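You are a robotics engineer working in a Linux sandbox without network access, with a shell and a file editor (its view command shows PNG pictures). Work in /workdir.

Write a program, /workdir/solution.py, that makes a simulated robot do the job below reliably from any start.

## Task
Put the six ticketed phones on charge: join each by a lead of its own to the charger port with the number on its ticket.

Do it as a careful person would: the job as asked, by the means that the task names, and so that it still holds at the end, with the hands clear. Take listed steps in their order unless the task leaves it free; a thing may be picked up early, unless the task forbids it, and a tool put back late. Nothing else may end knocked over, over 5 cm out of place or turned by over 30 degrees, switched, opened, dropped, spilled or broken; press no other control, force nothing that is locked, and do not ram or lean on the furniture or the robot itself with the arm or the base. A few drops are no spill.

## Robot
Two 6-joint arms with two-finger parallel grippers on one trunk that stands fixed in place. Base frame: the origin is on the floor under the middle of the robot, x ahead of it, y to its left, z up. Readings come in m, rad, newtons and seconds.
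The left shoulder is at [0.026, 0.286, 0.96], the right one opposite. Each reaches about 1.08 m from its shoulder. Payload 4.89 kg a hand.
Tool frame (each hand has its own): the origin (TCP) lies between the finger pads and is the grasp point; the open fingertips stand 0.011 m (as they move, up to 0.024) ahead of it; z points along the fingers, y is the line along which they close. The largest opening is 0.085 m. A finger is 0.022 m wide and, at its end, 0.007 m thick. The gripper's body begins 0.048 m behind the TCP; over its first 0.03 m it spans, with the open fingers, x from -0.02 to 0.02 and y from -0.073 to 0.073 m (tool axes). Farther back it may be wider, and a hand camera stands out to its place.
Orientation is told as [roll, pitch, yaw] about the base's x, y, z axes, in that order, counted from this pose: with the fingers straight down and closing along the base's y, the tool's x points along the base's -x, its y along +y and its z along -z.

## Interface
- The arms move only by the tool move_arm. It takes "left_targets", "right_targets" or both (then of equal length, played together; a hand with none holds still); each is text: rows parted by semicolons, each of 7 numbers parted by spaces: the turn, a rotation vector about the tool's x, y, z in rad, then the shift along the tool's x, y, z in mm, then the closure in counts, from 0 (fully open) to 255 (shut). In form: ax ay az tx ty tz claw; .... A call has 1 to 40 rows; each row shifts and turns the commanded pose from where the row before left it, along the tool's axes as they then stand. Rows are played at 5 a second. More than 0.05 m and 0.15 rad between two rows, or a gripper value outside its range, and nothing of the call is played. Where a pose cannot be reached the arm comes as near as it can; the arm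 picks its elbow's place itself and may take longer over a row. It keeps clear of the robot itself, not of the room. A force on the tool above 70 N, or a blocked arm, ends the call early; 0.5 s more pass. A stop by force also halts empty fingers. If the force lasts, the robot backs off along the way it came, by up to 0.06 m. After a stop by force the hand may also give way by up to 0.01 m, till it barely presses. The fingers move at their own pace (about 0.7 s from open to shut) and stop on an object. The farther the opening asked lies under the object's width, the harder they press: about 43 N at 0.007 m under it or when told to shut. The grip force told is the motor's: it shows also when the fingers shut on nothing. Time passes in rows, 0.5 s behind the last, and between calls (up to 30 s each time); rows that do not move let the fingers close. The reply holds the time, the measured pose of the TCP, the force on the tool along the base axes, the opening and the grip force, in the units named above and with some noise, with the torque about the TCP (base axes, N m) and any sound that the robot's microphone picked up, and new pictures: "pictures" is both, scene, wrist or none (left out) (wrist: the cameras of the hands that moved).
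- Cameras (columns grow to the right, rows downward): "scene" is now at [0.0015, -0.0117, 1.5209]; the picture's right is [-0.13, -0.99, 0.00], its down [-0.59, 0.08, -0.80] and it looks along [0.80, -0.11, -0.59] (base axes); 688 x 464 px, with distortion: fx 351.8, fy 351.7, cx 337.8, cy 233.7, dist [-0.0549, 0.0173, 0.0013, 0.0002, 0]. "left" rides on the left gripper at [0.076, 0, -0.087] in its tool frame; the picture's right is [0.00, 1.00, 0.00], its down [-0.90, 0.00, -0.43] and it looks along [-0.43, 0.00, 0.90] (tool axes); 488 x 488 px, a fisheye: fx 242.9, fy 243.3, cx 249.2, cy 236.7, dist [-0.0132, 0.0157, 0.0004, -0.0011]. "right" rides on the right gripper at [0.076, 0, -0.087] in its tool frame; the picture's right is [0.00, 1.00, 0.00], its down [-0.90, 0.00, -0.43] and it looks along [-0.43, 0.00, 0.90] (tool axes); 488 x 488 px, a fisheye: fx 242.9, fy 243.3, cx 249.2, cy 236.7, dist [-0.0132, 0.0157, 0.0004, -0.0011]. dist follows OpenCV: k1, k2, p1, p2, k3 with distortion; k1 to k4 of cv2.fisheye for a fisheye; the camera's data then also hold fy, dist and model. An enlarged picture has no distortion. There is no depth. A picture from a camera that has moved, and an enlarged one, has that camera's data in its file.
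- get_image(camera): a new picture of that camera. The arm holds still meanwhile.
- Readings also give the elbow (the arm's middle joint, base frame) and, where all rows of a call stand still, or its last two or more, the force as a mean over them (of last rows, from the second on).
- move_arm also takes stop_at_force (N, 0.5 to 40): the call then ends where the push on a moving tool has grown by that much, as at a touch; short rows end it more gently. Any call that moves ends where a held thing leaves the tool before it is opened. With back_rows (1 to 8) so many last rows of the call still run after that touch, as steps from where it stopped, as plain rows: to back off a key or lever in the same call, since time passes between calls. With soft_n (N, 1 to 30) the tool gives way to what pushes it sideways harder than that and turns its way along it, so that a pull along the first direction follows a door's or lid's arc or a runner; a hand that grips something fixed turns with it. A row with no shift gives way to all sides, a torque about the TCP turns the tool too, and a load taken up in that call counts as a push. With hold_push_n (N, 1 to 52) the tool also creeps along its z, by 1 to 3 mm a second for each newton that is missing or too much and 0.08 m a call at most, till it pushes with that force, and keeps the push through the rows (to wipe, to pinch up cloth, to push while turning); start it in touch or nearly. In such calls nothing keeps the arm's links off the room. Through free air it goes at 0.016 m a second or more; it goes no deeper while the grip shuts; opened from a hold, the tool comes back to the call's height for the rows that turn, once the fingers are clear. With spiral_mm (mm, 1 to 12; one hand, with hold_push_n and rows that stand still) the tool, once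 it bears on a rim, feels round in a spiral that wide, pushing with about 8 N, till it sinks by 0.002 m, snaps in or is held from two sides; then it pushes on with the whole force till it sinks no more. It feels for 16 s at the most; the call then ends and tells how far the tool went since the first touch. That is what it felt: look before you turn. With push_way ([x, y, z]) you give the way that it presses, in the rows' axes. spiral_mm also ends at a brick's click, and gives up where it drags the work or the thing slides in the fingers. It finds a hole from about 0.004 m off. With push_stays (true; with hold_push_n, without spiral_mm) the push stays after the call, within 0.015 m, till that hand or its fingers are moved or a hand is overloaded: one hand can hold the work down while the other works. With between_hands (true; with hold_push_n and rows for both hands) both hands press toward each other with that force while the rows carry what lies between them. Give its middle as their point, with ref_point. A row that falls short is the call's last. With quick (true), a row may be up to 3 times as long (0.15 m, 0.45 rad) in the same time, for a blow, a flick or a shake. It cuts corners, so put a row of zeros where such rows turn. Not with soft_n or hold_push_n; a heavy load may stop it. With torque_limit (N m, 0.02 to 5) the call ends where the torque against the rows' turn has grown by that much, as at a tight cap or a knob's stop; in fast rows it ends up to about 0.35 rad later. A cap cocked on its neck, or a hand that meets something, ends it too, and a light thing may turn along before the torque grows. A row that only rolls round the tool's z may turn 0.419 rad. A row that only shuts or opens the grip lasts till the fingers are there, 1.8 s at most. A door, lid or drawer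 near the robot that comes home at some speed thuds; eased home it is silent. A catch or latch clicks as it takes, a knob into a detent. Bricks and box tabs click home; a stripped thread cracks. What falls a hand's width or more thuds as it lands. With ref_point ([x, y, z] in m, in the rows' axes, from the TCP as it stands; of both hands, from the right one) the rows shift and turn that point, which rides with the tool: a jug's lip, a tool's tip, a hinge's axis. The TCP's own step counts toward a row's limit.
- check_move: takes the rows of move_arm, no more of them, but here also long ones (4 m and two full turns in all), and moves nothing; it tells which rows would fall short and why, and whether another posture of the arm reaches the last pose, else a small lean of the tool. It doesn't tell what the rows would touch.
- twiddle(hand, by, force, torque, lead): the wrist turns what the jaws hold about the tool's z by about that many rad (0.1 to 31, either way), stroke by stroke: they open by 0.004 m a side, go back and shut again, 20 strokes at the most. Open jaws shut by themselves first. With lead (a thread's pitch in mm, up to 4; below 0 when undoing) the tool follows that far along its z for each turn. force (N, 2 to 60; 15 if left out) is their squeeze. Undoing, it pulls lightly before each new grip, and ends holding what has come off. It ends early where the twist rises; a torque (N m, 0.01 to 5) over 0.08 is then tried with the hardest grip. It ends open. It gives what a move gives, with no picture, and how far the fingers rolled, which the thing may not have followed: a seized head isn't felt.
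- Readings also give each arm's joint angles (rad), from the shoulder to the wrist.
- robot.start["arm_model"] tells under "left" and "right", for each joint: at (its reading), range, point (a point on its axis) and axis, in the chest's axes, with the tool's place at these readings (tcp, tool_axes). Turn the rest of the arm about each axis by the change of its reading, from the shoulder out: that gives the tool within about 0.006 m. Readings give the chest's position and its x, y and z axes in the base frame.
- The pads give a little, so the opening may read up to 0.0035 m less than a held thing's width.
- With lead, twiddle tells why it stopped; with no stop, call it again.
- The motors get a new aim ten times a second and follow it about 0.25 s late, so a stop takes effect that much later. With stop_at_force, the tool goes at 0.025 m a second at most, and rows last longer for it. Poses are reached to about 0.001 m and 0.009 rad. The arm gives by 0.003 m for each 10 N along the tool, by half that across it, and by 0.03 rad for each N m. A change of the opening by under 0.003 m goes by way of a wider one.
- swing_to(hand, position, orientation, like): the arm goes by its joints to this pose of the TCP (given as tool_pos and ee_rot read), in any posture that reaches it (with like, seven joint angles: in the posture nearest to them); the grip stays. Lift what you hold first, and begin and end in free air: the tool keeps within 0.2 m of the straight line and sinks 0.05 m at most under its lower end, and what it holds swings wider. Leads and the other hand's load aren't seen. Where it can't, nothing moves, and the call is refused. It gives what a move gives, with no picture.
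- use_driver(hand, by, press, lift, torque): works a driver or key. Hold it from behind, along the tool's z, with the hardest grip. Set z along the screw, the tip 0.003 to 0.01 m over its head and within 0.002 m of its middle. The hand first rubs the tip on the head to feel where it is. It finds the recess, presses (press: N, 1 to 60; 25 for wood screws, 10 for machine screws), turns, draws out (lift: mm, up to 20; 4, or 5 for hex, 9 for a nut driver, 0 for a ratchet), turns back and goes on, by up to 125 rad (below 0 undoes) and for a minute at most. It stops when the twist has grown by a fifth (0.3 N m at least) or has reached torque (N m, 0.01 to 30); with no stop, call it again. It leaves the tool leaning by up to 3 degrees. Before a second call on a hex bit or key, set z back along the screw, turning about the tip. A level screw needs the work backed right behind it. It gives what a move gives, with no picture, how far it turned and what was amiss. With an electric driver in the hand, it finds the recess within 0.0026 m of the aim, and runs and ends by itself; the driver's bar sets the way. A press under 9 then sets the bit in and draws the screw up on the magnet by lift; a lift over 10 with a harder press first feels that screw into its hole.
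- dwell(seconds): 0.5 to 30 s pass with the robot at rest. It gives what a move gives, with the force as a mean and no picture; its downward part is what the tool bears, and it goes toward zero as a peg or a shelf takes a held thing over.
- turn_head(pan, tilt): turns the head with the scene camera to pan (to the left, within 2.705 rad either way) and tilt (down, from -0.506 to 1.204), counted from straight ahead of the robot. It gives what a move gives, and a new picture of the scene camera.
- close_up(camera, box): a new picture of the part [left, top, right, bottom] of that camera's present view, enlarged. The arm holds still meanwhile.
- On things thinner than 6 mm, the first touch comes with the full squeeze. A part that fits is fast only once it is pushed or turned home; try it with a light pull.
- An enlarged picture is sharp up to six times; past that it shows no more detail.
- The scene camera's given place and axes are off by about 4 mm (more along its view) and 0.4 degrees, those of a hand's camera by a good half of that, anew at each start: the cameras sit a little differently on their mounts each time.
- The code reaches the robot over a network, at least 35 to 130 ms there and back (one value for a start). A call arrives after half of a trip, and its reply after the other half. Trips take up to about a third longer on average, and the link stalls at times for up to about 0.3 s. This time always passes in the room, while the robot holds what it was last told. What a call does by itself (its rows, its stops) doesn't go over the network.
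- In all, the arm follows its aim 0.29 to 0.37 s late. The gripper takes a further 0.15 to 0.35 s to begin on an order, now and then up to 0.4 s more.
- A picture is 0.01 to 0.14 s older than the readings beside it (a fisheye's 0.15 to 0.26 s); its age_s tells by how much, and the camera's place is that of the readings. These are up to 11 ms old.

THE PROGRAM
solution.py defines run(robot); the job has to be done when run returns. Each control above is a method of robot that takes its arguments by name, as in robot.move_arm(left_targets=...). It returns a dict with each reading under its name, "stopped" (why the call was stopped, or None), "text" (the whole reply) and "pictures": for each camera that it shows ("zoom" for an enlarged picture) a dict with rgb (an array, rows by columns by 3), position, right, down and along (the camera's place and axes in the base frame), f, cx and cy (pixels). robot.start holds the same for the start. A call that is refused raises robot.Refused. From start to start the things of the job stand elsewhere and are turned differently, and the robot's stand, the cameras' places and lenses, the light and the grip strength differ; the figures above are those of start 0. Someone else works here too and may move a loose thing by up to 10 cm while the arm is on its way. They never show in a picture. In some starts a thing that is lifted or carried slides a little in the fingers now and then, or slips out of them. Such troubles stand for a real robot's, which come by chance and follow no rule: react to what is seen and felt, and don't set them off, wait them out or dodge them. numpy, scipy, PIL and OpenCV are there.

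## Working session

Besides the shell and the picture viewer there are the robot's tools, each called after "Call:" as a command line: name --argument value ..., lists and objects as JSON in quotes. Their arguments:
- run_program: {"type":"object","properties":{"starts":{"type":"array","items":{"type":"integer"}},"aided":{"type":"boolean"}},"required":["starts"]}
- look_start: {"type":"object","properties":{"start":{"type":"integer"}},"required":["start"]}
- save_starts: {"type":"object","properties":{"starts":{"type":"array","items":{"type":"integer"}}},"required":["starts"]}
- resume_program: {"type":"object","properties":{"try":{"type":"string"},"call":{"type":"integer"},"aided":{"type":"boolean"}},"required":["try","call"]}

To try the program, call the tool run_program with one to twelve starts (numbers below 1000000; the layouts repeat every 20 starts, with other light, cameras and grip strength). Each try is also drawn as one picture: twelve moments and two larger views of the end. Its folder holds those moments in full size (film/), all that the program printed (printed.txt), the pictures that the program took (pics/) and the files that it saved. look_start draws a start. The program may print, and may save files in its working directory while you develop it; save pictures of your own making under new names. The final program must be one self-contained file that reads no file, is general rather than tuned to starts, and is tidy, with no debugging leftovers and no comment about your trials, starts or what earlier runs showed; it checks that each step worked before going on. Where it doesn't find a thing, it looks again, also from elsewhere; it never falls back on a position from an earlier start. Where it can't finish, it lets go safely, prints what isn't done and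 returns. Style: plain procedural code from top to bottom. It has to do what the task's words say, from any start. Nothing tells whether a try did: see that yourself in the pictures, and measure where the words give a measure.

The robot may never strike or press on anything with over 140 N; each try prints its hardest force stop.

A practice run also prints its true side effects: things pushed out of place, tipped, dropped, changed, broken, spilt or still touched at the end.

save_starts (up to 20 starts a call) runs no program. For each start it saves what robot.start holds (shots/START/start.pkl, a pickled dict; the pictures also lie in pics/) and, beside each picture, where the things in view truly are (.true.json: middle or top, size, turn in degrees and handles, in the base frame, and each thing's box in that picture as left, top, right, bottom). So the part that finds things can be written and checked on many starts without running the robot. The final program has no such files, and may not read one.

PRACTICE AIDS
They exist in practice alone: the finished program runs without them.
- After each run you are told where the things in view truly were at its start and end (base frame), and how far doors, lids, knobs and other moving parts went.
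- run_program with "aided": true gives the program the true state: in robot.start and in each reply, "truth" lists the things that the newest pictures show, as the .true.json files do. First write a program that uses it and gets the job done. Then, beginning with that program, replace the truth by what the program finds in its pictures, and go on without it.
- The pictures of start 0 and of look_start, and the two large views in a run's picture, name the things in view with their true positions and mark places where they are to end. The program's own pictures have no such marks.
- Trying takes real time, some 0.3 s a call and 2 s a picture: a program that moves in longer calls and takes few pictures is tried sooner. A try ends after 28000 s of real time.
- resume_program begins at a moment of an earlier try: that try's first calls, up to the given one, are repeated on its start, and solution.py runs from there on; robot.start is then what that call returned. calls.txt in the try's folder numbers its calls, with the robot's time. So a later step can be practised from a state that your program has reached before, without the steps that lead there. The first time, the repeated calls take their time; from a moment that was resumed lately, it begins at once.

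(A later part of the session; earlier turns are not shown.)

```bash
cd /workdir && cat src/d_station.py src/e_plugs.py src/z_survey.py work/build.sh
```

```text
# ================================================================ finding and reading the station
def digit_template(digit, size, step):
    """A dark digit with a pale margin, at the scale of a grid."""
    fine = cv2.resize(DIGITS[digit], (round(size["width"] / step) * 4, round(size["height"] / step) * 4))
    margin = 4 * max(1, round(0.003 / step))
    fine = np.pad(fine, ((margin, margin), (2 * margin, 2 * margin)))
    return 1 - cv2.resize(fine, None, fx=0.25, fy=0.25, interpolation=cv2.INTER_AREA)


def match(image, template):
    """Normalised correlation with the template's middle at each pixel."""
    rows, cols = template.shape
    padded = cv2.copyMakeBorder(image, rows // 2, (rows - 1) // 2, cols // 2, (cols - 1) // 2,
                                cv2.BORDER_REPLICATE)
    return cv2.matchTemplate(padded, template, cv2.TM_CCOEFF_NORMED)


def ticket_row(pic, centre):
    """The station's pose from the row of six ticket digits, or None."""
    step, best = 0.002, (0, None, None, None)
    templates = [digit_template(d, TICKET_DIGIT, step) for d in range(6)]
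    shifts = np.round(-PHONE_Y / step).astype(int)
    for yaw in np.radians(np.arange(-21, 22, 3)):
        points = flat_grid(centre, yaw, 1.3, 0.6, step)
        rgb, seen = sample(pic, points)
        likeness = np.max([match(rgb.mean(2), t) for t in templates], 0) * seen
        wide = cv2.dilate(likeness, np.ones((7, 7)))
        row, col, score = peak(np.mean([np.roll(wide, -s, 1) for s in shifts], 0))
        if score > best[0]:
            best = (score, points, likeness, (row, col))
    score, points, likeness, place = best
    if score < 0.6:
        return None
    found = []
    for shift in shifts:
        part, r0, c0 = window(likeness, place[0], place[1] + shift, 8, 8)
        if part.size == 0 or part.max() < 0.45:
            return None
        row, col, _ = peak(part)
        found.append(grid_point(points, r0 + row, c0 + col))
    slope, middle = np.polyfit(PHONE_Y, np.array(found), 1)
    yaw = np.arctan2(-slope[0], slope[1])
    print("row score %.2f scale %.3f" % (score, np.linalg.norm(slope)))  #DBG
    return dict(origin=middle - about_z(yaw) @ [TICKET_DIGIT["x"], 0, TICKET_DIGIT["z"]], yaw=yaw)


def digit_scores(pic, station, y, size, dark):
    """How much the digit printed at this place looks like each of 1 to 6."""
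    step = size["height"] / 80
    centre = in_base(station, size["x"], y, size["z"])
    rgb, _ = sample(pic, flat_grid(centre, station["yaw"], 2.2 * size["width"], 1.6 * size["height"], step))
    grey = rgb.mean(2)
    low, high = np.percentile(window(grey, grey.shape[0] / 2, grey.shape[1] / 2, 36, 22)[0], [8, 92])
    ink = (grey < (low + high) / 2) == dark
    _, labels, stats, middles = cv2.connectedComponentsWithStats(ink.astype(np.uint8))
    fitting = [k for k in range(1, len(stats)) if 60 < stats[k, 3] < 100 and stats[k, 4] > 400
               and abs(middles[k, 0] / grey.shape[1] - 0.5) < 0.22]
    if not fitting:
        return np.zeros(6)
    k = min(fitting, key=lambda k: abs(middles[k, 0] / grey.shape[1] - 0.5))
    left, top, width, height = stats[k, :4]
    shape = cv2.resize((labels == k)[top:top + height, left:left + width].astype(np.float32), (10, 14),
                       interpolation=cv2.INTER_AREA)
    return np.nan_to_num([np.corrcoef(shape.ravel(), d.ravel())[0, 1] for d in DIGITS])


def numbers_from(scores, least):
    """Give each of six digits a different number; None if the reading is doubtful."""
    scores = np.array(scores)
    rows, cols = linear_sum_assignment(-scores)
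    print("digits", cols + 1, np.round(scores[rows, cols], 2), np.round(np.sort(scores, 1)[:, -2], 2))  #DBG
    return [int(c) + 1 for c in cols] if np.sort(scores[rows, cols])[1] > least else None


def find_station(robot):
    """Find the station with the head camera and read the tickets and the port numbers."""
    for pan, tilt in ((0, 0.8), (0.3, 0.7), (-0.3, 0.7), (0, 0.95)):
        view = robot.turn_head(pan=pan, tilt=tilt)["pictures"]["scene"]
        centre = about_z(pan / 2) @ [0.78, 0, TABLE_GUESS + TICKET_DIGIT["z"]]
        station = ticket_row(scene_picture(robot, view, outline(centre, pan / 2, 1.0, 0.4)), centre)
        if station is None:
            continue
        tickets = []
        for rack in (PHONE_Y[:3], PHONE_Y[3:]):
            middle = in_base(station, TICKET_DIGIT["x"], rack[1], TICKET_DIGIT["z"])
            pic = scene_picture(robot, view, outline(middle, station["yaw"], 0.25, 0.1))
            tickets += [digit_scores(pic, station, y, TICKET_DIGIT, True) for y in rack]
        middle = in_base(station, PORT_DIGIT["x"], 0, PORT_DIGIT["z"])
        pic = scene_picture(robot, view, outline(middle, station["yaw"], 0.2, 0.1))
        station["tickets"] = numbers_from(tickets, 0.6)
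        station["port_numbers"] = numbers_from([digit_scores(pic, station, y, PORT_DIGIT, False)
                                                for y in PORT_Y], 0.3)
        if station["tickets"] and station["port_numbers"]:
            return station
    return None


def box_sum(image, width, height, step):
    """Sum of an image over a centred box whose sides need not be whole pixels."""
    sides = []
    for half in (width / 2 / step, height / 2 / step):
        at = np.arange(-np.ceil(half), np.ceil(half) + 1)
        sides.append(np.clip(half + 0.5 - np.abs(at), 0, 1).astype(np.float32))
    return cv2.sepFilter2D(image, -1, *sides, borderType=cv2.BORDER_REPLICATE) * step ** 2


def socket_map(pic, centre, yaw, kind, width, height):
    """How much each point of an upright face looks like a socket: dark within a pale rim."""
    step = 0.00015
    points = grid(centre, -about_z(yaw)[:, 1], np.array([0, 0, -1.0]), width, height, step)
    rgb, seen = sample(pic, points)
    light = np.log(rgb.mean(2) + 8)
    w, h = PLUGS[kind]["socket_inside"]
    sizes = [(w + grow, h + grow) for grow in (-0.0018, 0, 0.0014, 0.003)]
    sums = [box_sum(light, a, b, step) for a, b in sizes]
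    inner, rim, outer = [(sums[i + 1] - sums[i]) / (np.prod(sizes[i + 1]) - np.prod(sizes[i])) for i in range(3)]
    score = np.minimum(rim - inner, 1) + (rim - outer if kind == "large" else 0)
    return points, score * seen, step


def find_socket(pic, guess, yaw, kind, slack):
    """The point of the face through guess at which a socket shows, and how plainly it does."""
    points, score, step = socket_map(pic, guess, yaw, kind, 2 * slack + 0.02, 2 * slack + 0.012)
    reach = round(slack / step)
    part, r0, c0 = window(score, score.shape[0] // 2, score.shape[1] // 2, reach, reach)
    row, col, value = peak(part)
    return grid_point(points, r0 + row, c0 + col), value


def find_ports(pic, station, slack):
    """Points on the lines of sight to those of the charger's ports that show in a picture."""
    centre = in_base(station, 0, 0, PLUGS["large"]["socket_z"])
    points, score, step = socket_map(pic, centre, station["yaw"], "large", 0.16 + 2 * slack, 0.012 + 2 * slack)
    shifts = np.round(-PORT_Y / step).astype(int)
    wide = cv2.dilate(score, np.ones((25, 25)))
    together = np.mean([np.roll(wide, -s, 1) for s in shifts], 0)
    reach = round(slack / step)
    part, r0, c0 = window(together, score.shape[0] // 2, score.shape[1] // 2, reach, reach)
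    row, col, _ = peak(part)
    ports = []
    for shift in shifts:
        part, r1, c1 = window(score, r0 + row, c0 + col + shift, 30, 30)
        r, c, value = peak(part)
        if value > 0.25:
            ports.append(grid_point(points, r1 + r, c1 + c))
    print("ports", len(ports), "%.2f" % together.max())  #DBG
    return ports


def fit_station(station, sightings):
    """Fit the station's pose and each hand camera's mounting error to the ports seen."""
    def misses(x):
        pose = dict(origin=x[:3], yaw=x[3])
        errors = dict(zip(HANDS, x[4:].reshape(2, 6)))
        out = [x[4:] / np.tile([0.003] * 3 + [0.004] * 3, 2), [(x[2] - TABLE_GUESS) / 0.005]]
        ports = np.array([in_base(pose, 0, y, PLUGS["large"]["socket_z"]) for y in PORT_Y])
        for hand, pic, pixels in sightings:
            size = np.linalg.norm(ports - pic["position"], axis=1)[:, None] / pic["f"]
            miss = ((project(corrected(pic, errors[hand]), ports) - pixels) * size / 0.00015).ravel()
            out.append(miss / (1 + miss ** 2 / 4) ** 0.4)
        return np.concatenate(out)

    fit = least_squares(misses, [*station["origin"], station["yaw"]] + [0.0] * 12, x_scale=0.001)
    print("fit", np.round(fit.x, 4), "rms %.2f" % np.sqrt(np.mean(fit.fun[13:] ** 2)))  #DBG
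    return (dict(origin=fit.x[:3], yaw=fit.x[3]), dict(zip(HANDS, fit.x[4:].reshape(2, 6))),
            np.sqrt(np.mean(fit.fun ** 2)))


def calibrate(robot, arms, station, hand, sightings):
    """Look at the ports from several sides with one hand; true if they fit the charger's shape."""
    arm = arms[hand]
    side = 1 if hand == "left" else -1
    good = 0
    for yaw, pitch, distance, lean in ((-0.7, -0.65, 0.22, 0.2), (-0.1, -0.85, 0.19, 0.25),
                                       (0.5, -0.5, 0.22, 0.1), (0, -0.2, 0.19, 0.05)):
        target = in_base(station, 0, 0, PLUGS["large"]["socket_z"])
        axes = tool_axes(station["yaw"] + side * yaw, pitch)
        place = viewing_place(arm, target, axes, distance, lean)
        place[2] = max(place[2], station["origin"][2] + 0.1)
        play(robot, arm, leg_rows(arm, place, axes) + still_rows(arm, 2))
        pic = hand_picture(robot, arm, outline(target, station["yaw"], 0.17 if sightings else 0.21, 0.05))
        ports = find_ports(pic, station, 0.012 if sightings else 0.025)
        if len(ports) < 6:
            continue
        sighting = (hand, pic["uncorrected"], project(pic, ports))
        pose, errors, miss = fit_station(station, sightings + [sighting])
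        if miss < 2.5:
            good += 1
            sightings.append(sighting)
            station.update(pose)
            for name in HANDS:
                arms[name]["mount_error"] = errors[name]
    return good >= 3


# ================================================================ finding plugs on the table
def ramp(values, low, high):
    return np.clip((values - low) / (high - low), 0, 1)


def pixel_rays(pic):
    rows, cols = np.indices(pic["rgb"].shape[:2])
    rays = np.stack([(cols - pic["cx"]) / pic["f"], (rows - pic["cy"]) / pic["f"], np.ones(rows.shape)], -1)
    return rays @ camera_axes(pic).T


def box_corners(centre, yaw, size):
    signs = np.array([(i, j, k) for i in (-1, 1) for j in (-1, 1) for k in (-1, 1)])
    return centre + (signs * np.array(size) / 2) @ about_z(yaw).T


def table_mask(pic, station, seated):
    """Pixels that look at the open table: not at the station, a seated plug or the fingers."""
    rays = pixel_rays(pic)
    mask = rays[..., 2] < -0.2
    drop = np.minimum(rays[..., 2:], -0.2)
    for height in (0.0, 0.045):
        points = in_station(station, pic["position"] + rays * (station["origin"][2] + height - pic["position"][2]) / drop)
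        mask &= (points[..., 0] < -0.003) | (np.abs(points[..., 1]) > 0.34)
        if height == 0:
            mask &= np.abs(points[..., 1]) < TABLE_HALF_WIDTH + 0.05
    eye = pic["tool_axes"].T @ (pic["position"] - pic["tool_pos"])
    sight = rays @ pic["tool_axes"]
    mask &= eye[0] + sight[..., 0] * (FINGERTIP - eye[2]) / np.maximum(sight[..., 2], 0.01) > 0.012
    mask = mask.astype(np.uint8)
    for kind, socket in seated:
        size = np.array([BODY_LENGTH + 0.004, PLUGS[kind]["width"] + 0.002, PLUGS[kind]["height"] + 0.002])
        corners = box_corners(socket - about_z(station["yaw"])[:, 0] * BODY_LENGTH / 2, station["yaw"], size)
        if np.all((corners - pic["position"]) @ pic["along"] > 0.02):
            cv2.fillConvexPoly(mask, cv2.convexHull(project(pic, corners).astype(np.int32)), 0)
    return mask > 0


def colour_maps(pic, mask):
    """Per pixel, from 0 to 1: how much it has each lead's colour, and how much it is not bare table."""
    logs = np.log(cv2.GaussianBlur(pic["rgb"].astype(np.float32), (0, 0), 0.8) + 10)
    light, red, blue = logs.mean(2), logs[..., 0] - logs[..., 1], logs[..., 2] - logs[..., 1]
    if mask.sum() < 2000:
        return {name: np.zeros_like(light) for name in (*LEADS, "any")}
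    wood = mask & (red - blue >= np.percentile((red - blue)[mask], 35))
    light, red, blue = [channel - np.median(channel[wood]) for channel in (light, red, blue)]
    bare = (mask & (np.hypot(red, blue) < 0.06) & (light > -0.6)).astype(np.float32)
    blur = 0.015 * pic["f"] / (pic["position"][2] - TABLE_GUESS) / 4
    weight, *sums = [cv2.GaussianBlur(cv2.resize(bare * channel, None, fx=0.25, fy=0.25, interpolation=cv2.INTER_AREA),
                                      (0, 0), blur) for channel in (1, light, red, blue)]
    light, red, blue = [channel - cv2.resize(total / (weight + 0.01), channel.shape[::-1])
                        for channel, total in zip((light, red, blue), sums)]
    tint = np.hypot(red, blue)
    maps = {}
    for name, (a, b) in LEAD_TINTS.items():
        along = (red * a + blue * b) / np.hypot(a, b)
        maps[name] = ramp(along / np.hypot(a, b), 0.3, 0.55) * ramp(along / (tint + 1e-6), 0.8, 0.9)
    neutral = ramp(tint, 0.36, 0.26)
    cold = ramp(blue - red, 0.05, 0.12) * ramp(blue, 0.0, 0.05) * neutral
    maps["white"] = cold * ramp(light, -0.02, 0.12)
    maps["grey"] = cold * ramp(light, 0.17, 0.06) * ramp(light, -0.65, -0.45)
    maps["black"] = neutral * ramp(light, -0.45, -0.7) * np.maximum(ramp(blue - red, 0, 0.06), ramp(light, -0.9, -1.2))
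    maps["any"] = np.max([*maps.values(), cold, ramp(tint, 0.15, 0.25)], 0)
    return {name: (chart * mask).astype(np.float32) for name, chart in maps.items()}


def look_up(chart, pic, points):
    """Values of a picture-sized chart at points in space, 0 outside the picture."""
    uv = project(pic, points).astype(np.float32)
    return cv2.remap(chart, uv[..., 0], uv[..., 1], cv2.INTER_LINEAR, borderValue=0)


def plug_probes(colour, kind, eye, band):
    """Points just inside (weight above 0) and outside (below 0) of a plug's outline as seen from
    eye, in the plug's frame: origin in the middle of its body, x toward the tip."""
    w, top, half = PLUGS[kind]["width"] / 2, PLUGS[kind]["height"] / 2 - 0.0004, BODY_LENGTH / 2
    foot = top * {"white": 0.7, "grey": 0.0}.get(colour, -0.8)  # pale flanks take on the table's tint
    tip = half + PLUGS[kind]["metal"][0]
    probes = []
    for side in (-1, 1):
        z = foot if side * eye[1] > w else top
        for x in np.linspace(-0.8, 0.8, 7) * half:
            probes += [(x, side * (w - band), z, 1), (x, side * (w + band), z, -1)]
        z = foot if -eye[0] > half else top
        for y in (0.62 * w, 0.8 * w):
            probes += [(band - half, side * y, z, 1), (-band - half, side * (y + 0.0006), z, -1)]
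        z = foot if eye[0] > half else top
        for y, beyond in ((0.3 * w, -0.4), (0.82 * w, -1)):
            probes += [(half - band, side * y, z, 1), (half + band, side * y, z, beyond)]
        for back in (0.006, 0.009, 0.012):
            probes += [(-half - back, 0, 0, 0.7), (-half - back, side * 0.006, 0, -0.7)]
        probes += [(tip + 0.004, side * 0.001, 0, -1), (0, side * 0.002, top, 1)]
    probes = np.array(probes)
    return probes[:, :3], probes[:, 3] / probes[probes[:, 3] > 0, 3].sum()


def best_pose(chart, pic, plug, shifts, turns, band):
    """The plug at that one of all these shifts and turns at which it fits its colour's chart best."""
    moves = np.array([(a, b, 0) for a in shifts for b in shifts])
    best = dict(plug, score=-1)
    for yaw in plug["yaw"] + turns:
        axes = about_z(yaw)
        points, weights = plug_probes(plug["colour"], plug["kind"], axes.T @ (pic["position"] - plug["centre"]), band)
        scores = look_up(chart, pic, plug["centre"] + (moves[:, None] + points[None]) @ axes.T) @ weights
        if scores.max() > best["score"]:
            best.update(score=float(scores.max()), centre=plug["centre"] + axes @ moves[scores.argmax()], yaw=wrap(yaw))
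    return best


def find_plugs(pic, colour, table_z):
    """The loose plugs of one colour in a picture. Each is fitted as either kind: score tells how
    well it fits, rank also how much better than the other kind."""
    rows, cols = pic["rgb"].shape[:2]
    sight = pixel_rays(pic)[rows // 2, cols // 2]
    middle = pic["position"] + sight * (table_z + 0.006 - pic["position"][2]) / sight[2]
    pixel = np.linalg.norm(middle - pic["position"]) / pic["f"]
    span = min(0.6, 1.5 * pixel * cols)
    points = flat_grid(middle, 0, span, span, 0.001)
    disc = cv2.getStructuringElement(cv2.MORPH_ELLIPSE, (13, 13)).astype(np.float32)
    solid = cv2.filter2D(look_up(pic["maps"][colour], pic, points), -1, disc / disc.sum())
    solid = cv2.GaussianBlur(solid, (0, 0), 2.5)
    chart = cv2.GaussianBlur(pic["maps"][colour], (0, 0), 0.0004 / pixel)
    plugs = []
    for _ in range(5):
        row, col, value = peak(solid)
        if value < 0.36:
            break
        cv2.circle(solid, (round(col), round(row)), 17, 0, -1)
        pair = []
        for kind in PLUGS:
            centre = np.array([*grid_point(points, row, col)[:2], table_z + PLUGS[kind]["height"] / 2])
            plug = best_pose(chart, pic, dict(colour=colour, kind=kind, centre=centre, yaw=0.0),
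                             np.linspace(-0.009, 0.009, 13), np.radians(np.arange(0, 360, 10)), 0.0018)
            for reach, turn, band in ((0.002, 0.12, 0.0013), (0.0007, 0.04, 0.001)):
                plug = best_pose(chart, pic, plug, np.linspace(-reach, reach, 9), np.linspace(-turn, turn, 7), band)
            pair.append(plug)
        for plug, other in (pair, pair[::-1]):
            corners = project(pic, outline(plug["centre"], plug["yaw"], 0.022, 0.036))
            if plug["score"] > 0.4 and corners.min() > 0 and corners.max() < cols - 1:
                plugs.append(dict(plug, rank=2 * plug["score"] - other["score"]))
    return sorted(plugs, key=lambda plug: -plug["rank"])


def run(robot):
    np.set_printoptions(suppress=True, linewidth=200)
    import pickle
    arms = {hand: new_arm(robot.start, hand) for hand in HANDS}
    play_both(robot, arms, {hand: leg_rows(arms[hand], PARK[hand], tool_axes(0)) for hand in HANDS})
    station = find_station(robot)
    print(station)
    sightings = []
    log = []
    for hand in HANDS:
        arm = arms[hand]
        side = 1 if hand == "left" else -1
        print(calibrate(robot, arms, station, hand, sightings))
        for y in (0.09, 0.28):
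            target = in_base(station, -0.11, side * y, 0)
            axes = tool_axes(station["yaw"])
            play(robot, arm, leg_rows(arm, viewing_place(arm, target, axes, 0.26, 0.3), axes) + still_rows(arm, 2))
            log.append(('top', hand, hand_picture(robot, arm, outline(target, station["yaw"], 0.24, 0.24))))
        target = in_base(station, 0, side * 0.2135, 0.025)
        axes = tool_axes(station["yaw"], -0.5)
        play(robot, arm, leg_rows(arm, viewing_place(arm, target, axes, 0.22, 0.15), axes) + still_rows(arm, 2))
        pic = hand_picture(robot, arm, outline(target, station["yaw"], 0.2, 0.03))
        log.append(('rack', hand, pic))
        for y in PHONE_Y[:3]:
            p, v = find_socket(pic, in_base(station, 0, side * y, 0.025), station["yaw"], "small", 0.005)
            print(np.round(in_station(station, p), 4), round(v, 2))
        play(robot, arm, leg_rows(arm, PARK[hand], tool_axes(0)))
    pickle.dump(dict(log=log, station=station, sightings=sightings, errors={h: arms[h]["mount_error"] for h in HANDS}), open('survey.pkl', 'wb'))
#!/bin/bash
# usage: build.sh [last part] ; FINAL=1 strips #DBG lines
cd /workdir
cat src/[a-y]_*.py ${1:-src/z_run.py} > solution.py
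if [ -n "$FINAL" ]; then python3 - <<'PY'
import re
s=open('/workdir/solution.py').read()
s=re.sub(r'(?s)#DBG\{.*?#DBG\}\n','',s)
s=''.join(l for l in s.splitlines(True) if not l.rstrip().endswith('#DBG'))
s=re.sub(r'\n{4,}','\n\n\n',s)
open('/workdir/solution.py','w').write(s)
PY
fi
python3 -m pyflakes solution.py 2>/dev/null || python3 -c "import ast;ast.parse(open('/workdir/solution.py').read())"
```

```bash
cd /workdir && cat work/truth.py work/geo.py work/t8.py work/mont.py && ls runs/006_start6 runs/006_start6/pics runs/005_start3/pics && python3 work/t8.py 2>&1 | head -80
```

```text
import json,glob
def truth(i):
    T={}
    for f in glob.glob(f'/workdir/shots/{i%20}/pics/*.true.json'):
        for t in json.load(open(f))['things']: T[t['name']]=t
    return T
import json, numpy as np, cv2
def load(path):
    p=json.load(open(path+'.json'))
    for k in ('position','right','down','along','dist'):
        if k in p: p[k]=np.array(p[k],float)
    p['rgb']=cv2.imread(path+'.png')[:,:,::-1].copy()
    return p
def ray(p,u,v):
    d=p['right']*(u-p['cx'])/p['f']+p['down']*(v-p['cy'])/p.get('fy',p['f'])+p['along']
    return d/np.linalg.norm(d)
def tri(obs):
    A=np.zeros((3,3));b=np.zeros(3)
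    for p,u,v in obs:
        d=ray(p,u,v);M=np.eye(3)-np.outer(d,d);A+=M;b+=M@p['position']
    X=np.linalg.solve(A,b)
    return X,[round(1000*np.linalg.norm(np.cross(X-p['position'],ray(p,u,v))),2) for p,u,v in obs]
def onplane(p,u,v,axis,val):
    d=ray(p,u,v);return p['position']+d*(val-p['position'][axis])/d[axis]
def proj(pic,P):
    P=np.asarray(P,float)-pic['position']
    x,y,z=P@pic['right'],P@pic['down'],P@pic['along']
    fy=pic.get('fy',pic['f']); m=pic.get('model')
    if m=='fisheye':
        r=np.hypot(x,y)+1e-12; th=np.arctan2(r,z); k=pic['dist']
        d=th*(1+k[0]*th**2+k[1]*th**4+k[2]*th**6+k[3]*th**8); a,b=x/r*d,y/r*d
    else:
        a,b=x/z,y/z
        if m:
            k1,k2,p1,p2,k3=pic['dist']; r2=a*a+b*b; s=1+k1*r2+k2*r2**2+k3*r2**3
            a,b=a*s+2*p1*a*b+p2*(r2+2*a*a), b*s+p1*(r2+2*b*b)+2*p2*a*b
    return np.stack([pic['f']*a+pic['cx'],fy*b+pic['cy']],-1)
def top(pic,x0,x1,y0,y1,z,res):
    xs=np.arange(x1,x0,-res); ys=np.arange(y1,y0,-res)
    P=np.stack(np.broadcast_arrays(xs[:,None],ys[None,:],z),-1)
    uv=proj(pic,P).astype(np.float32)
    return cv2.remap(pic['rgb'],uv[...,0],uv[...,1],cv2.INTER_CUBIC)
def save(n,im): cv2.imwrite(n,np.clip(im,0,255).astype(np.uint8)[...,::-1] if im.ndim==3 else im)
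import sys,pickle,time; sys.path[:0]=['work','.']
from geo import save
from truth import truth
from solution import *
np.set_printoptions(suppress=True,linewidth=200,precision=1)
ims=[]
for s in (0,3,6,9):
    d=pickle.load(open('runs/006_start%d/survey.pkl'%s,'rb')); st=d['station']; T=truth(s)
    for k,h,p in d['log']:
        if k!='top': continue
        p['tool_axes']=tool_axes(0); p['tool_pos']=p['position']-p['tool_axes']@[0.076,0,-0.087]
        t=time.time(); maps=colour_maps(p,table_mask(p,st,[]))
        vis=np.zeros((488,488,3))
        for c,col in dict(white=(255,255,255),grey=(150,150,150),black=(255,0,255),red=(255,0,0),blue=(0,0,255),green=(0,255,0)).items(): vis+=maps[c][...,None]*col
        line=[]
        for c in LEADS:
            p['maps']=maps; P=find_plugs(p,c,st['origin'][2])
            for q in P:
                if q['rank']<0.55: continue
                t_=T.get('%s %s plug'%(q['kind'],c)); e=''
                if t_:
                    err=(q['centre']-np.array(t_['centre']))[:2]*1000
                    e='%s %.0f'%(err,np.degrees(q['yaw'])-t_['yaw']-90) if np.abs(err).max()<10 else 'WRONG'
                line.append('%s/%s %.2f %s'%(c,q['kind'][0],q['rank'],e))
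        print(s,h,'%.1fs'%(time.time()-t),' | '.join(line))
        if s in (6,9): ims.append(np.vstack([cv2.resize(p['rgb'],(244,244)),cv2.resize(np.clip(vis,0,255),(244,244))]))
save('work/m.png',np.hstack(ims))
import sys
from PIL import Image, ImageDraw
out=sys.argv[1]; cols=int(sys.argv[2]); H=int(sys.argv[3]); fs=sys.argv[4:]
ims=[]
for f in fs:
    im=Image.open(f).convert('RGB'); im=im.resize((int(im.width*H/im.height),H),Image.LANCZOS)
    ImageDraw.Draw(im).text((3,3),f.split('/')[-1],fill=(255,0,255)); ims.append(im)
rows=[ims[i:i+cols] for i in range(0,len(ims),cols)]
W=Image.new('RGB',(max(sum(i.width for i in r) for r in rows),H*len(rows)))
for j,r in enumerate(rows):
    x=0
    for i in r: W.paste(i,(x,j*H)); x+=i.width
W.save(out)
runs/005_start3/pics:
000_left.json
000_left.png
000_right.json
000_right.png
000_scene.json
000_scene.png
121_left.json
121_left.png
122_zoom.json
122_zoom.png
135_left.json
135_left.png
136_zoom.json
136_zoom.png
243_left.json
243_left.png
244_zoom.json
244_zoom.png

runs/006_start6:
calls.txt
film
film.png
pics
printed.txt
solution.py
survey.pkl

runs/006_start6/pics:
000_left.json
000_left.png
000_right.json
000_right.png
000_scene.json
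000_scene.png
002_scene.json
002_scene.png
003_zoom.json
003_zoom.png
004_zoom.json
004_zoom.png
005_zoom.json
005_zoom.png
006_zoom.json
006_zoom.png
009_zoom.json
009_zoom.png
011_zoom.json
011_zoom.png
013_zoom.json
013_zoom.png
016_zoom.json
016_zoom.png
018_zoom.json
018_zoom.png
020_zoom.json
020_zoom.png
023_zoom.json
023_zoom.png
027_zoom.json
027_zoom.png
029_zoom.json
029_zoom.png
031_zoom.json
031_zoom.png
034_zoom.json
034_zoom.png
036_zoom.json
036_zoom.png
039_zoom.json
039_zoom.png
041_zoom.json
041_zoom.png
0 left 2.5s black/s 1.19 [ 1.9 -0.3] 1 | black/l 0.94 [0.7 0.3] -1 | black/l 0.64 [ 3.3 -0.4] -1 | red/s 1.19 [ 2.1 -0.3] -2 | red/l 1.16 [1.2 0.7] -2 | red/s 0.85 [-3.8  0.6] 1 | red/l 0.77 [-5.   1.9] -1 | blue/l 0.99 [1.2 0.2] 0 | blue/l 0.64 [-5.9  0.3] -1
0 left 2.4s white/s 1.26 [2.9 0.1] 0 | white/l 1.14 [1.5 0.3] -0 | white/s 0.86 [-2.5  1.2] 0 | grey/s 0.56 WRONG | red/s 1.25 [ 2.2 -0.7] 0 | red/l 1.12 [1.1 0.2] 0 | red/s 0.86 [-3.6  0.7] -1 | red/l 0.75 [-4.7  1.6] -3
0 right 2.3s grey/l 1.09 [0.9 1.1] 1 | grey/s 1.04 [2. 1.] 0 | grey/l 0.78 [-5.3 -0.8] 1 | grey/s 0.78 [4.9 1.5] -2 | black/l 0.76 [-0.4  0.6] -1 | black/s 0.63 WRONG | blue/s 1.25 [1.8 1.5] 0 | blue/l 1.17 [0.5 1.4] 1 | blue/l 0.82 [-5.2  1.3] 2
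0 right 1.8s grey/s 1.14 [1.4 1.2] -1 | grey/l 1.08 [0.7 1.1] -1 | grey/l 0.77 [-5.9 -1. ] -0 | grey/s 0.61 [-4.8 -0.8] -175 | green/s 1.28  | green/l 1.22 
3 left 2.3s black/s 0.95 [ 2.5 -0.8] 1 | black/l 0.91 [ 1.3 -0.7] 0 | red/l 1.24 [ 0.9 -0.3] 0 | red/s 1.18 [ 1.9 -0.9] 1 | red/l 0.88 [-4.3  1.5] -0 | blue/l 1.05 [ 1.6 -1.6] 0 | blue/l 0.65 [-5.5 -1.4] 0
3 left 2.3s white/s 1.28 [ 2.2 -1.3] 0 | white/l 1.20 [ 1.  -1.4] -1 | white/l 0.81 [-5.  -0.2] -1 | grey/s 0.56 WRONG | red/s 1.27 [ 2.7 -1.9] 1
3 right 2.3s grey/s 1.21 [ 1.5 -0.9] -1 | grey/l 1.18 [-0.4 -0.1] 0 | grey/l 0.87 [3.9 0. ] -3 | grey/s 0.78 [-6.2 -0.7] -2 | black/l 0.77 [-0.1 -0.5] 0 | black/s 0.64 WRONG | blue/s 1.24 [ 1.7 -0.3] -1 | blue/l 1.12 [-0.  -0.6] 0 | blue/s 0.89 [-3.5 -0.1] -1 | blue/l 0.74 [-6.5 -0.6] 2
3 right 1.8s grey/s 1.20 [1.9 0.2] -2 | green/s 1.27  | green/l 1.23  | green/s 0.90 
6 left 2.4s white/l 1.09 [0.  1.2] -1 | black/s 0.98 [1.7 0.6] 0 | black/l 0.84 [0.1 1.1] -1 | black/s 0.58 WRONG | red/l 1.21 [-0.6  1.1] -0 | red/s 1.06 [1.3 0.8] -1 | red/l 0.83 [-6.4  2.1] -1 | blue/l 1.04 [-0.2  0.4] -1 | blue/l 0.74 [-5.8 -2. ] 1 | blue/s 0.56 WRONG
6 left 2.2s white/s 1.26 [2.1 0.8] 0 | white/l 1.03 [0.7 0.8] -1 | white/l 0.62 [6.9 0.1] -4 | white/s 0.58 WRONG | black/s 1.07 [2.1 0.4] 0 | black/s 0.55 [-8.   3.8] 163
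6 right 2.4s grey/s 1.16 [1.  0.9] -0 | grey/l 1.11 [-0.6  1.1] -0 | grey/l 0.90 [2.3 1.7] -0 | blue/s 1.29 [0.4 1.6] 0 | blue/l 1.20 [0.  0.5] 0 | blue/l 0.79 [-5.6 -1.8] 1 | blue/s 0.55 WRONG | green/l 0.95  | green/l 0.66  | green/s 0.56 
6 right 1.8s grey/s 1.14 [0.7 0.8] -2 | grey/l 1.00 [-0.5  1.3] -1 | grey/l 0.77 [-6. -0.] 1 | grey/s 0.60 [-5.6 -0.2] -175 | green/s 1.26  | green/l 1.08  | green/l 0.75 
9 left 2.7s black/s 1.20 [1.7 0.8] 0 | black/l 0.91 [-1.7  0.5] -2 | black/l 0.90 [-0.2  0.4] -1 | red/l 1.11 [0.1 0.2] 0 | red/l 0.71 [-7.6  1.5] 1 | blue/s 1.25 [1.3 0.5] 0 | blue/l 1.21 [-0.2  0.8] -0 | blue/l 0.79 [-6.8  2.1] 0 | blue/s 0.58 [-8.7  6. ] 161
9 left 1.9s white/s 1.26 [ 0.6 -0.2] 0 | white/l 1.17 [0.2 0.6] -0 | white/l 0.77 [-4.6  4.5] -2 | white/l 0.75 [ 4.7 -2.5] 5 | red/s 1.27 [1.1 0.5] 0 | red/l 1.13 [-0.2  0.1] 0 | red/s 0.88 [-4.2  1.5] 2 | red/l 0.73 [-7.2  1.5] -2
9 right 1.7s grey/s 1.29 [1.4 1.4] 0 | grey/l 1.24 [-0.2  1.5] -1 | grey/l 0.92 [-3.   1.3] -1 | grey/s 0.58 [-7.   2.3] 167 | black/l 0.85 [-0.2  0.9] -1 | blue/s 1.22 [1.2 1.1] 0
9 right 1.9s green/s 1.29  | green/l 1.24  | green/l 0.80  | green/s 0.58 
```

View /workdir/work/all0.png

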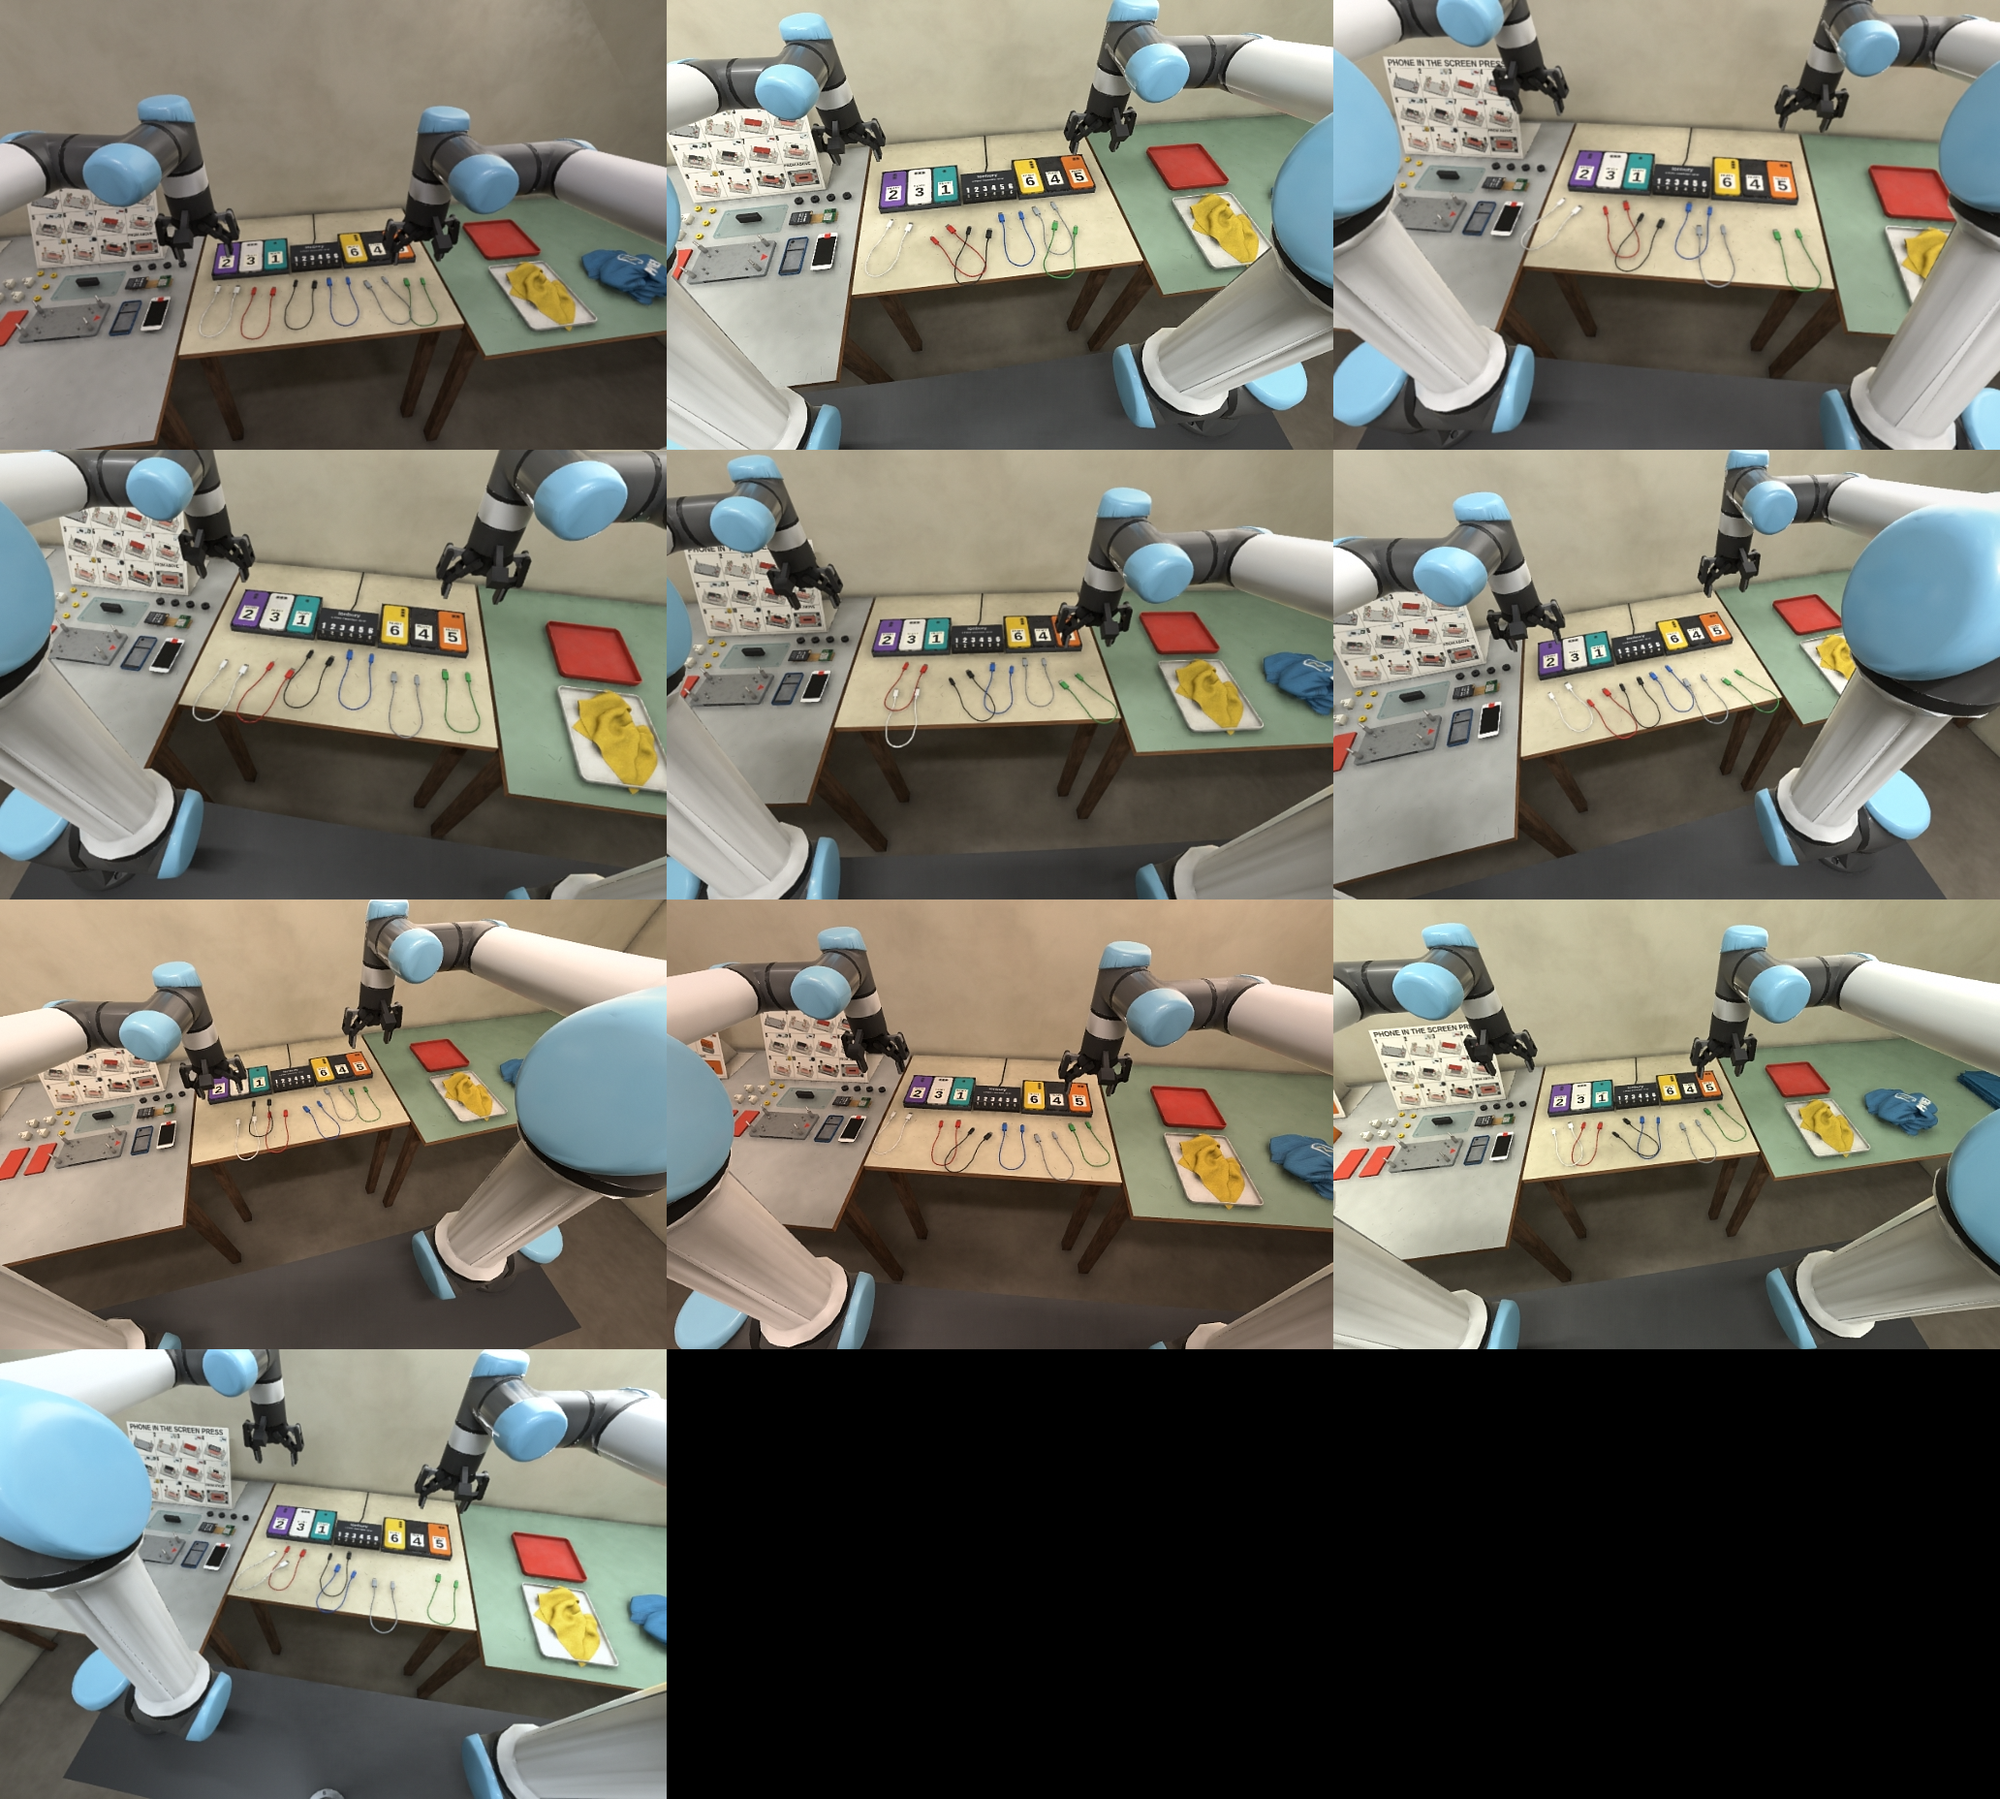

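```bash
cd /workdir && ls runs/004_start3/pics | grep png | tr '\n' ' '; python3 work/mont.py work/m.png 3 488 runs/005_start3/pics/121_left.png runs/005_start3/pics/122_zoom.png runs/005_start3/pics/136_zoom.png runs/005_start3/pics/244_zoom.png $(ls runs/004_start3/pics/*zoom.png | tail -2); cat runs/005_start3/solution.py | tail -90
```

```text
000_left.png 000_right.png 000_scene.png 036_left.png 037_left.png 039_left.png 039_scene.png 040_zoom.png 041_left.png 042_zoom.png 067_left.png 068_zoom.png 070_left.png 070_scene.png 071_zoom.png from scipy.spatial.transform import Rotation as Rot
R0 = np.diag([-1.0, 1.0, -1.0])
def rot_of(rpy): return Rot.from_euler('xyz', rpy).as_matrix() @ R0
class Arm:
    pass
CMD = {}
def init(robot):
    for h in ('left','right'):
        CMD[h] = dict(p=np.array(robot.start[h+'_tool_pos'],float), R=rot_of(robot.start[h+'_ee_rot']), c=0)
def rows_to(h, p, R, c=None, step=0.045, astep=0.13, n=None):
    s = CMD[h]; p=np.array(p,float)
    if c is None: c=s['c']
    rv = Rot.from_matrix(s['R'].T @ R).as_rotvec()
    if n is None: n = max(1, int(np.ceil(np.linalg.norm(p-s['p'])/step)), int(np.ceil(np.linalg.norm(rv)/astep)))
    rows=[]; Rc=s['R']; d=(p-s['p'])/n
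    for i in range(n):
        t = Rc.T@d*1000
        rows.append('%.5f %.5f %.5f %.3f %.3f %.3f %d'%(*(rv/n),*t,c))
        Rc = Rc@Rot.from_rotvec(rv/n).as_matrix()
    s.update(p=p,R=R,c=c)
    return rows
def go(robot,h,p,R=None,c=None,step=0.045,n=None,**kw):
    if R is None: R=CMD[h]['R']
    r=robot.move_arm(**{h+'_targets':';'.join(rows_to(h,p,R,c,step,n=n))},**kw)
    return r
def brief(r,h):
    return 't=%.1f p=%s rot=%s F=%s M=%s op=%.4f gf=%.1f stop=%s'%(r['time'],r[h+'_tool_pos'],r[h+'_ee_rot'],r[h+'_force'],r[h+'_moment'],r[h+'_opening'],r[h+'_grip_force'],r['stopped'])
def proj(pic,P):
    P=np.atleast_2d(P)-pic['position']
    x,y,z=P@pic['right'],P@pic['down'],P@pic['along']
    fy=pic.get('fy',pic['f']); m=pic.get('model')
    if m=='fisheye':
        r=np.hypot(x,y)+1e-12; th=np.arctan2(r,z); k=pic['dist']
        d=th*(1+k[0]*th**2+k[1]*th**4+k[2]*th**6+k[3]*th**8); a,b=x/r*d,y/r*d
    else:
        a,b=x/z,y/z
        if m:
            k1,k2,p1,p2,k3=pic['dist']; r2=a*a+b*b; s=1+k1*r2+k2*r2**2+k3*r2**3
            a,b=a*s+2*p1*a*b+p2*(r2+2*a*a), b*s+p1*(r2+2*b*b)+2*p2*a*b
    return np.c_[pic['f']*a+pic['cx'],fy*b+pic['cy']]
def zoom_at(robot,h,pic,P,half):
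    u,v=proj(pic,P)[0]
    return robot.close_up(camera=h,box=[int(u-half),int(v-half),int(u+half),int(v+half)])
def resync(r,h):
    CMD[h]['p']=np.array(r[h+'_tool_pos']); CMD[h]['R']=rot_of(r[h+'_ee_rot'])
def hold(robot,h,c=None,n=2,**kw):
    return go(robot,h,CMD[h]['p'],c=c,n=n,**kw)
def heard(r): return [l for l in r['text'].split('\n') if 'heard' in l]
def exact(robot,h,p,R=None,it=2):
    if R is None: R=CMD[h]['R']
    r=go(robot,h,p,R)
    for i in range(it):
        e=np.array(p)-r[h+'_tool_pos']
        if np.abs(e).max()<0.0002: break
        r=go(robot,h,CMD[h]['p']+e,n=1)
    return r
def trial(robot,h,base,x_face,depth,dy,dz,yaw,reach):
    R=rot_of([0,0,yaw]); d=np.array([np.cos(yaw),np.sin(yaw),0])
    p=np.array([x_face-0.003,base[0]+dy,base[1]+dz])+np.array([reach,0,0])-reach*d
    r=exact(robot,h,p,R); p0=np.array(r[h+'_tool_pos'])
    r=go(robot,h,CMD[h]['p']+[0.003+depth,0,0],n=5)
    q=np.array(r[h+'_tool_pos'])
    print('dy %.1f dz %.1f yaw %.2f start err %s -> in %.1f dy %.1f dz %.1f F %s'%(dy*1e3,dz*1e3,yaw,np.round((p0-p)*1e3,1),(q[0]-p[0]-0.003)*1e3,(q[1]-p[1])*1e3,(q[2]-p[2])*1e3,r[h+'_force']),heard(r))
    r=go(robot,h,p-[0.003,0,0],n=4)
def run(robot):
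    init(robot)
    r=go(robot,'right',[0.5,-0.35,1.05])
    h='left'
    r=go(robot,h,[0.616,0.049,0.80],rot_of([0,0,-0.017]),c=170)
    r=exact(robot,h,[0.616,0.049,0.7655])
    r=hold(robot,h,c=255,n=1); print(brief(r,h))
    r=go(robot,h,[0.616,0.049,0.784],n=4)
    for dy,dz,yaw in [(0,0,0),(1,0,0),(-1,0,0),(0,1,0),(0,-1,0),(0,0,.05),(0,0,.1),(0,0,.17),(1.5,0,0),(-1.5,0,0),(0,1.5,0),(0,-1.5,0),(2,0,0),(-2,0,0),(0,2,0),(0,-2,0),(3,0,0),(0,3,0),(0,0,0)]:
        trial(robot,h,(0.0522,0.7837),0.640,0.006,dy/1e3,dz/1e3,yaw,0.025)
    r=go(robot,h,[0.616,0.049,0.784],rot_of([0,0,0]),pictures='wrist')
    z=zoom_at(robot,h,r['pictures'][h],[0.63,0.049,0.763],45)
    r=go(robot,h,[0.616,0.049,0.7665])
    r=hold(robot,h,c=180,n=1)
    r=go(robot,h,[0.616,0.049,0.80])
    r=go(robot,h,[0.614,-0.011,0.80],rot_of([0,0,-0.017]))
    r=exact(robot,h,[0.614,-0.011,0.7655])
    r=hold(robot,h,c=255,n=1); print(brief(r,h))
    r=go(robot,h,[0.614,-0.011,0.80],n=4)
    r=go(robot,h,[0.61,-0.0685,0.787],rot_of([0,0,0]))
    r=go(robot,h,[0.635,-0.0685,0.787],pictures='wrist'); print(brief(r,h))
    z=zoom_at(robot,h,r['pictures'][h],[0.65,-0.0685,0.765],45)
    for dy,dz,yaw in [(0,0,0),(1,0,0),(-1,0,0),(0,1,0),(0,-1,0),(0,0,.05),(0,0,.1),(0,0,.17),(1.5,0,0),(-1.5,0,0),(0,1.5,0),(0,-1.5,0),(2,0,0),(-2,0,0),(0,2,0),(0,-2,0),(3,0,0),(0,3,0),(0,0,0)]:
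        trial(robot,h,(-0.0683,0.787),0.641,0.005,dy/1e3,dz/1e3,yaw,0.024)
    r=go(robot,h,[0.635,-0.0685,0.787],pictures='wrist'); print(brief(r,h))
    z=zoom_at(robot,h,r['pictures'][h],[0.65,-0.0685,0.765],45)
```

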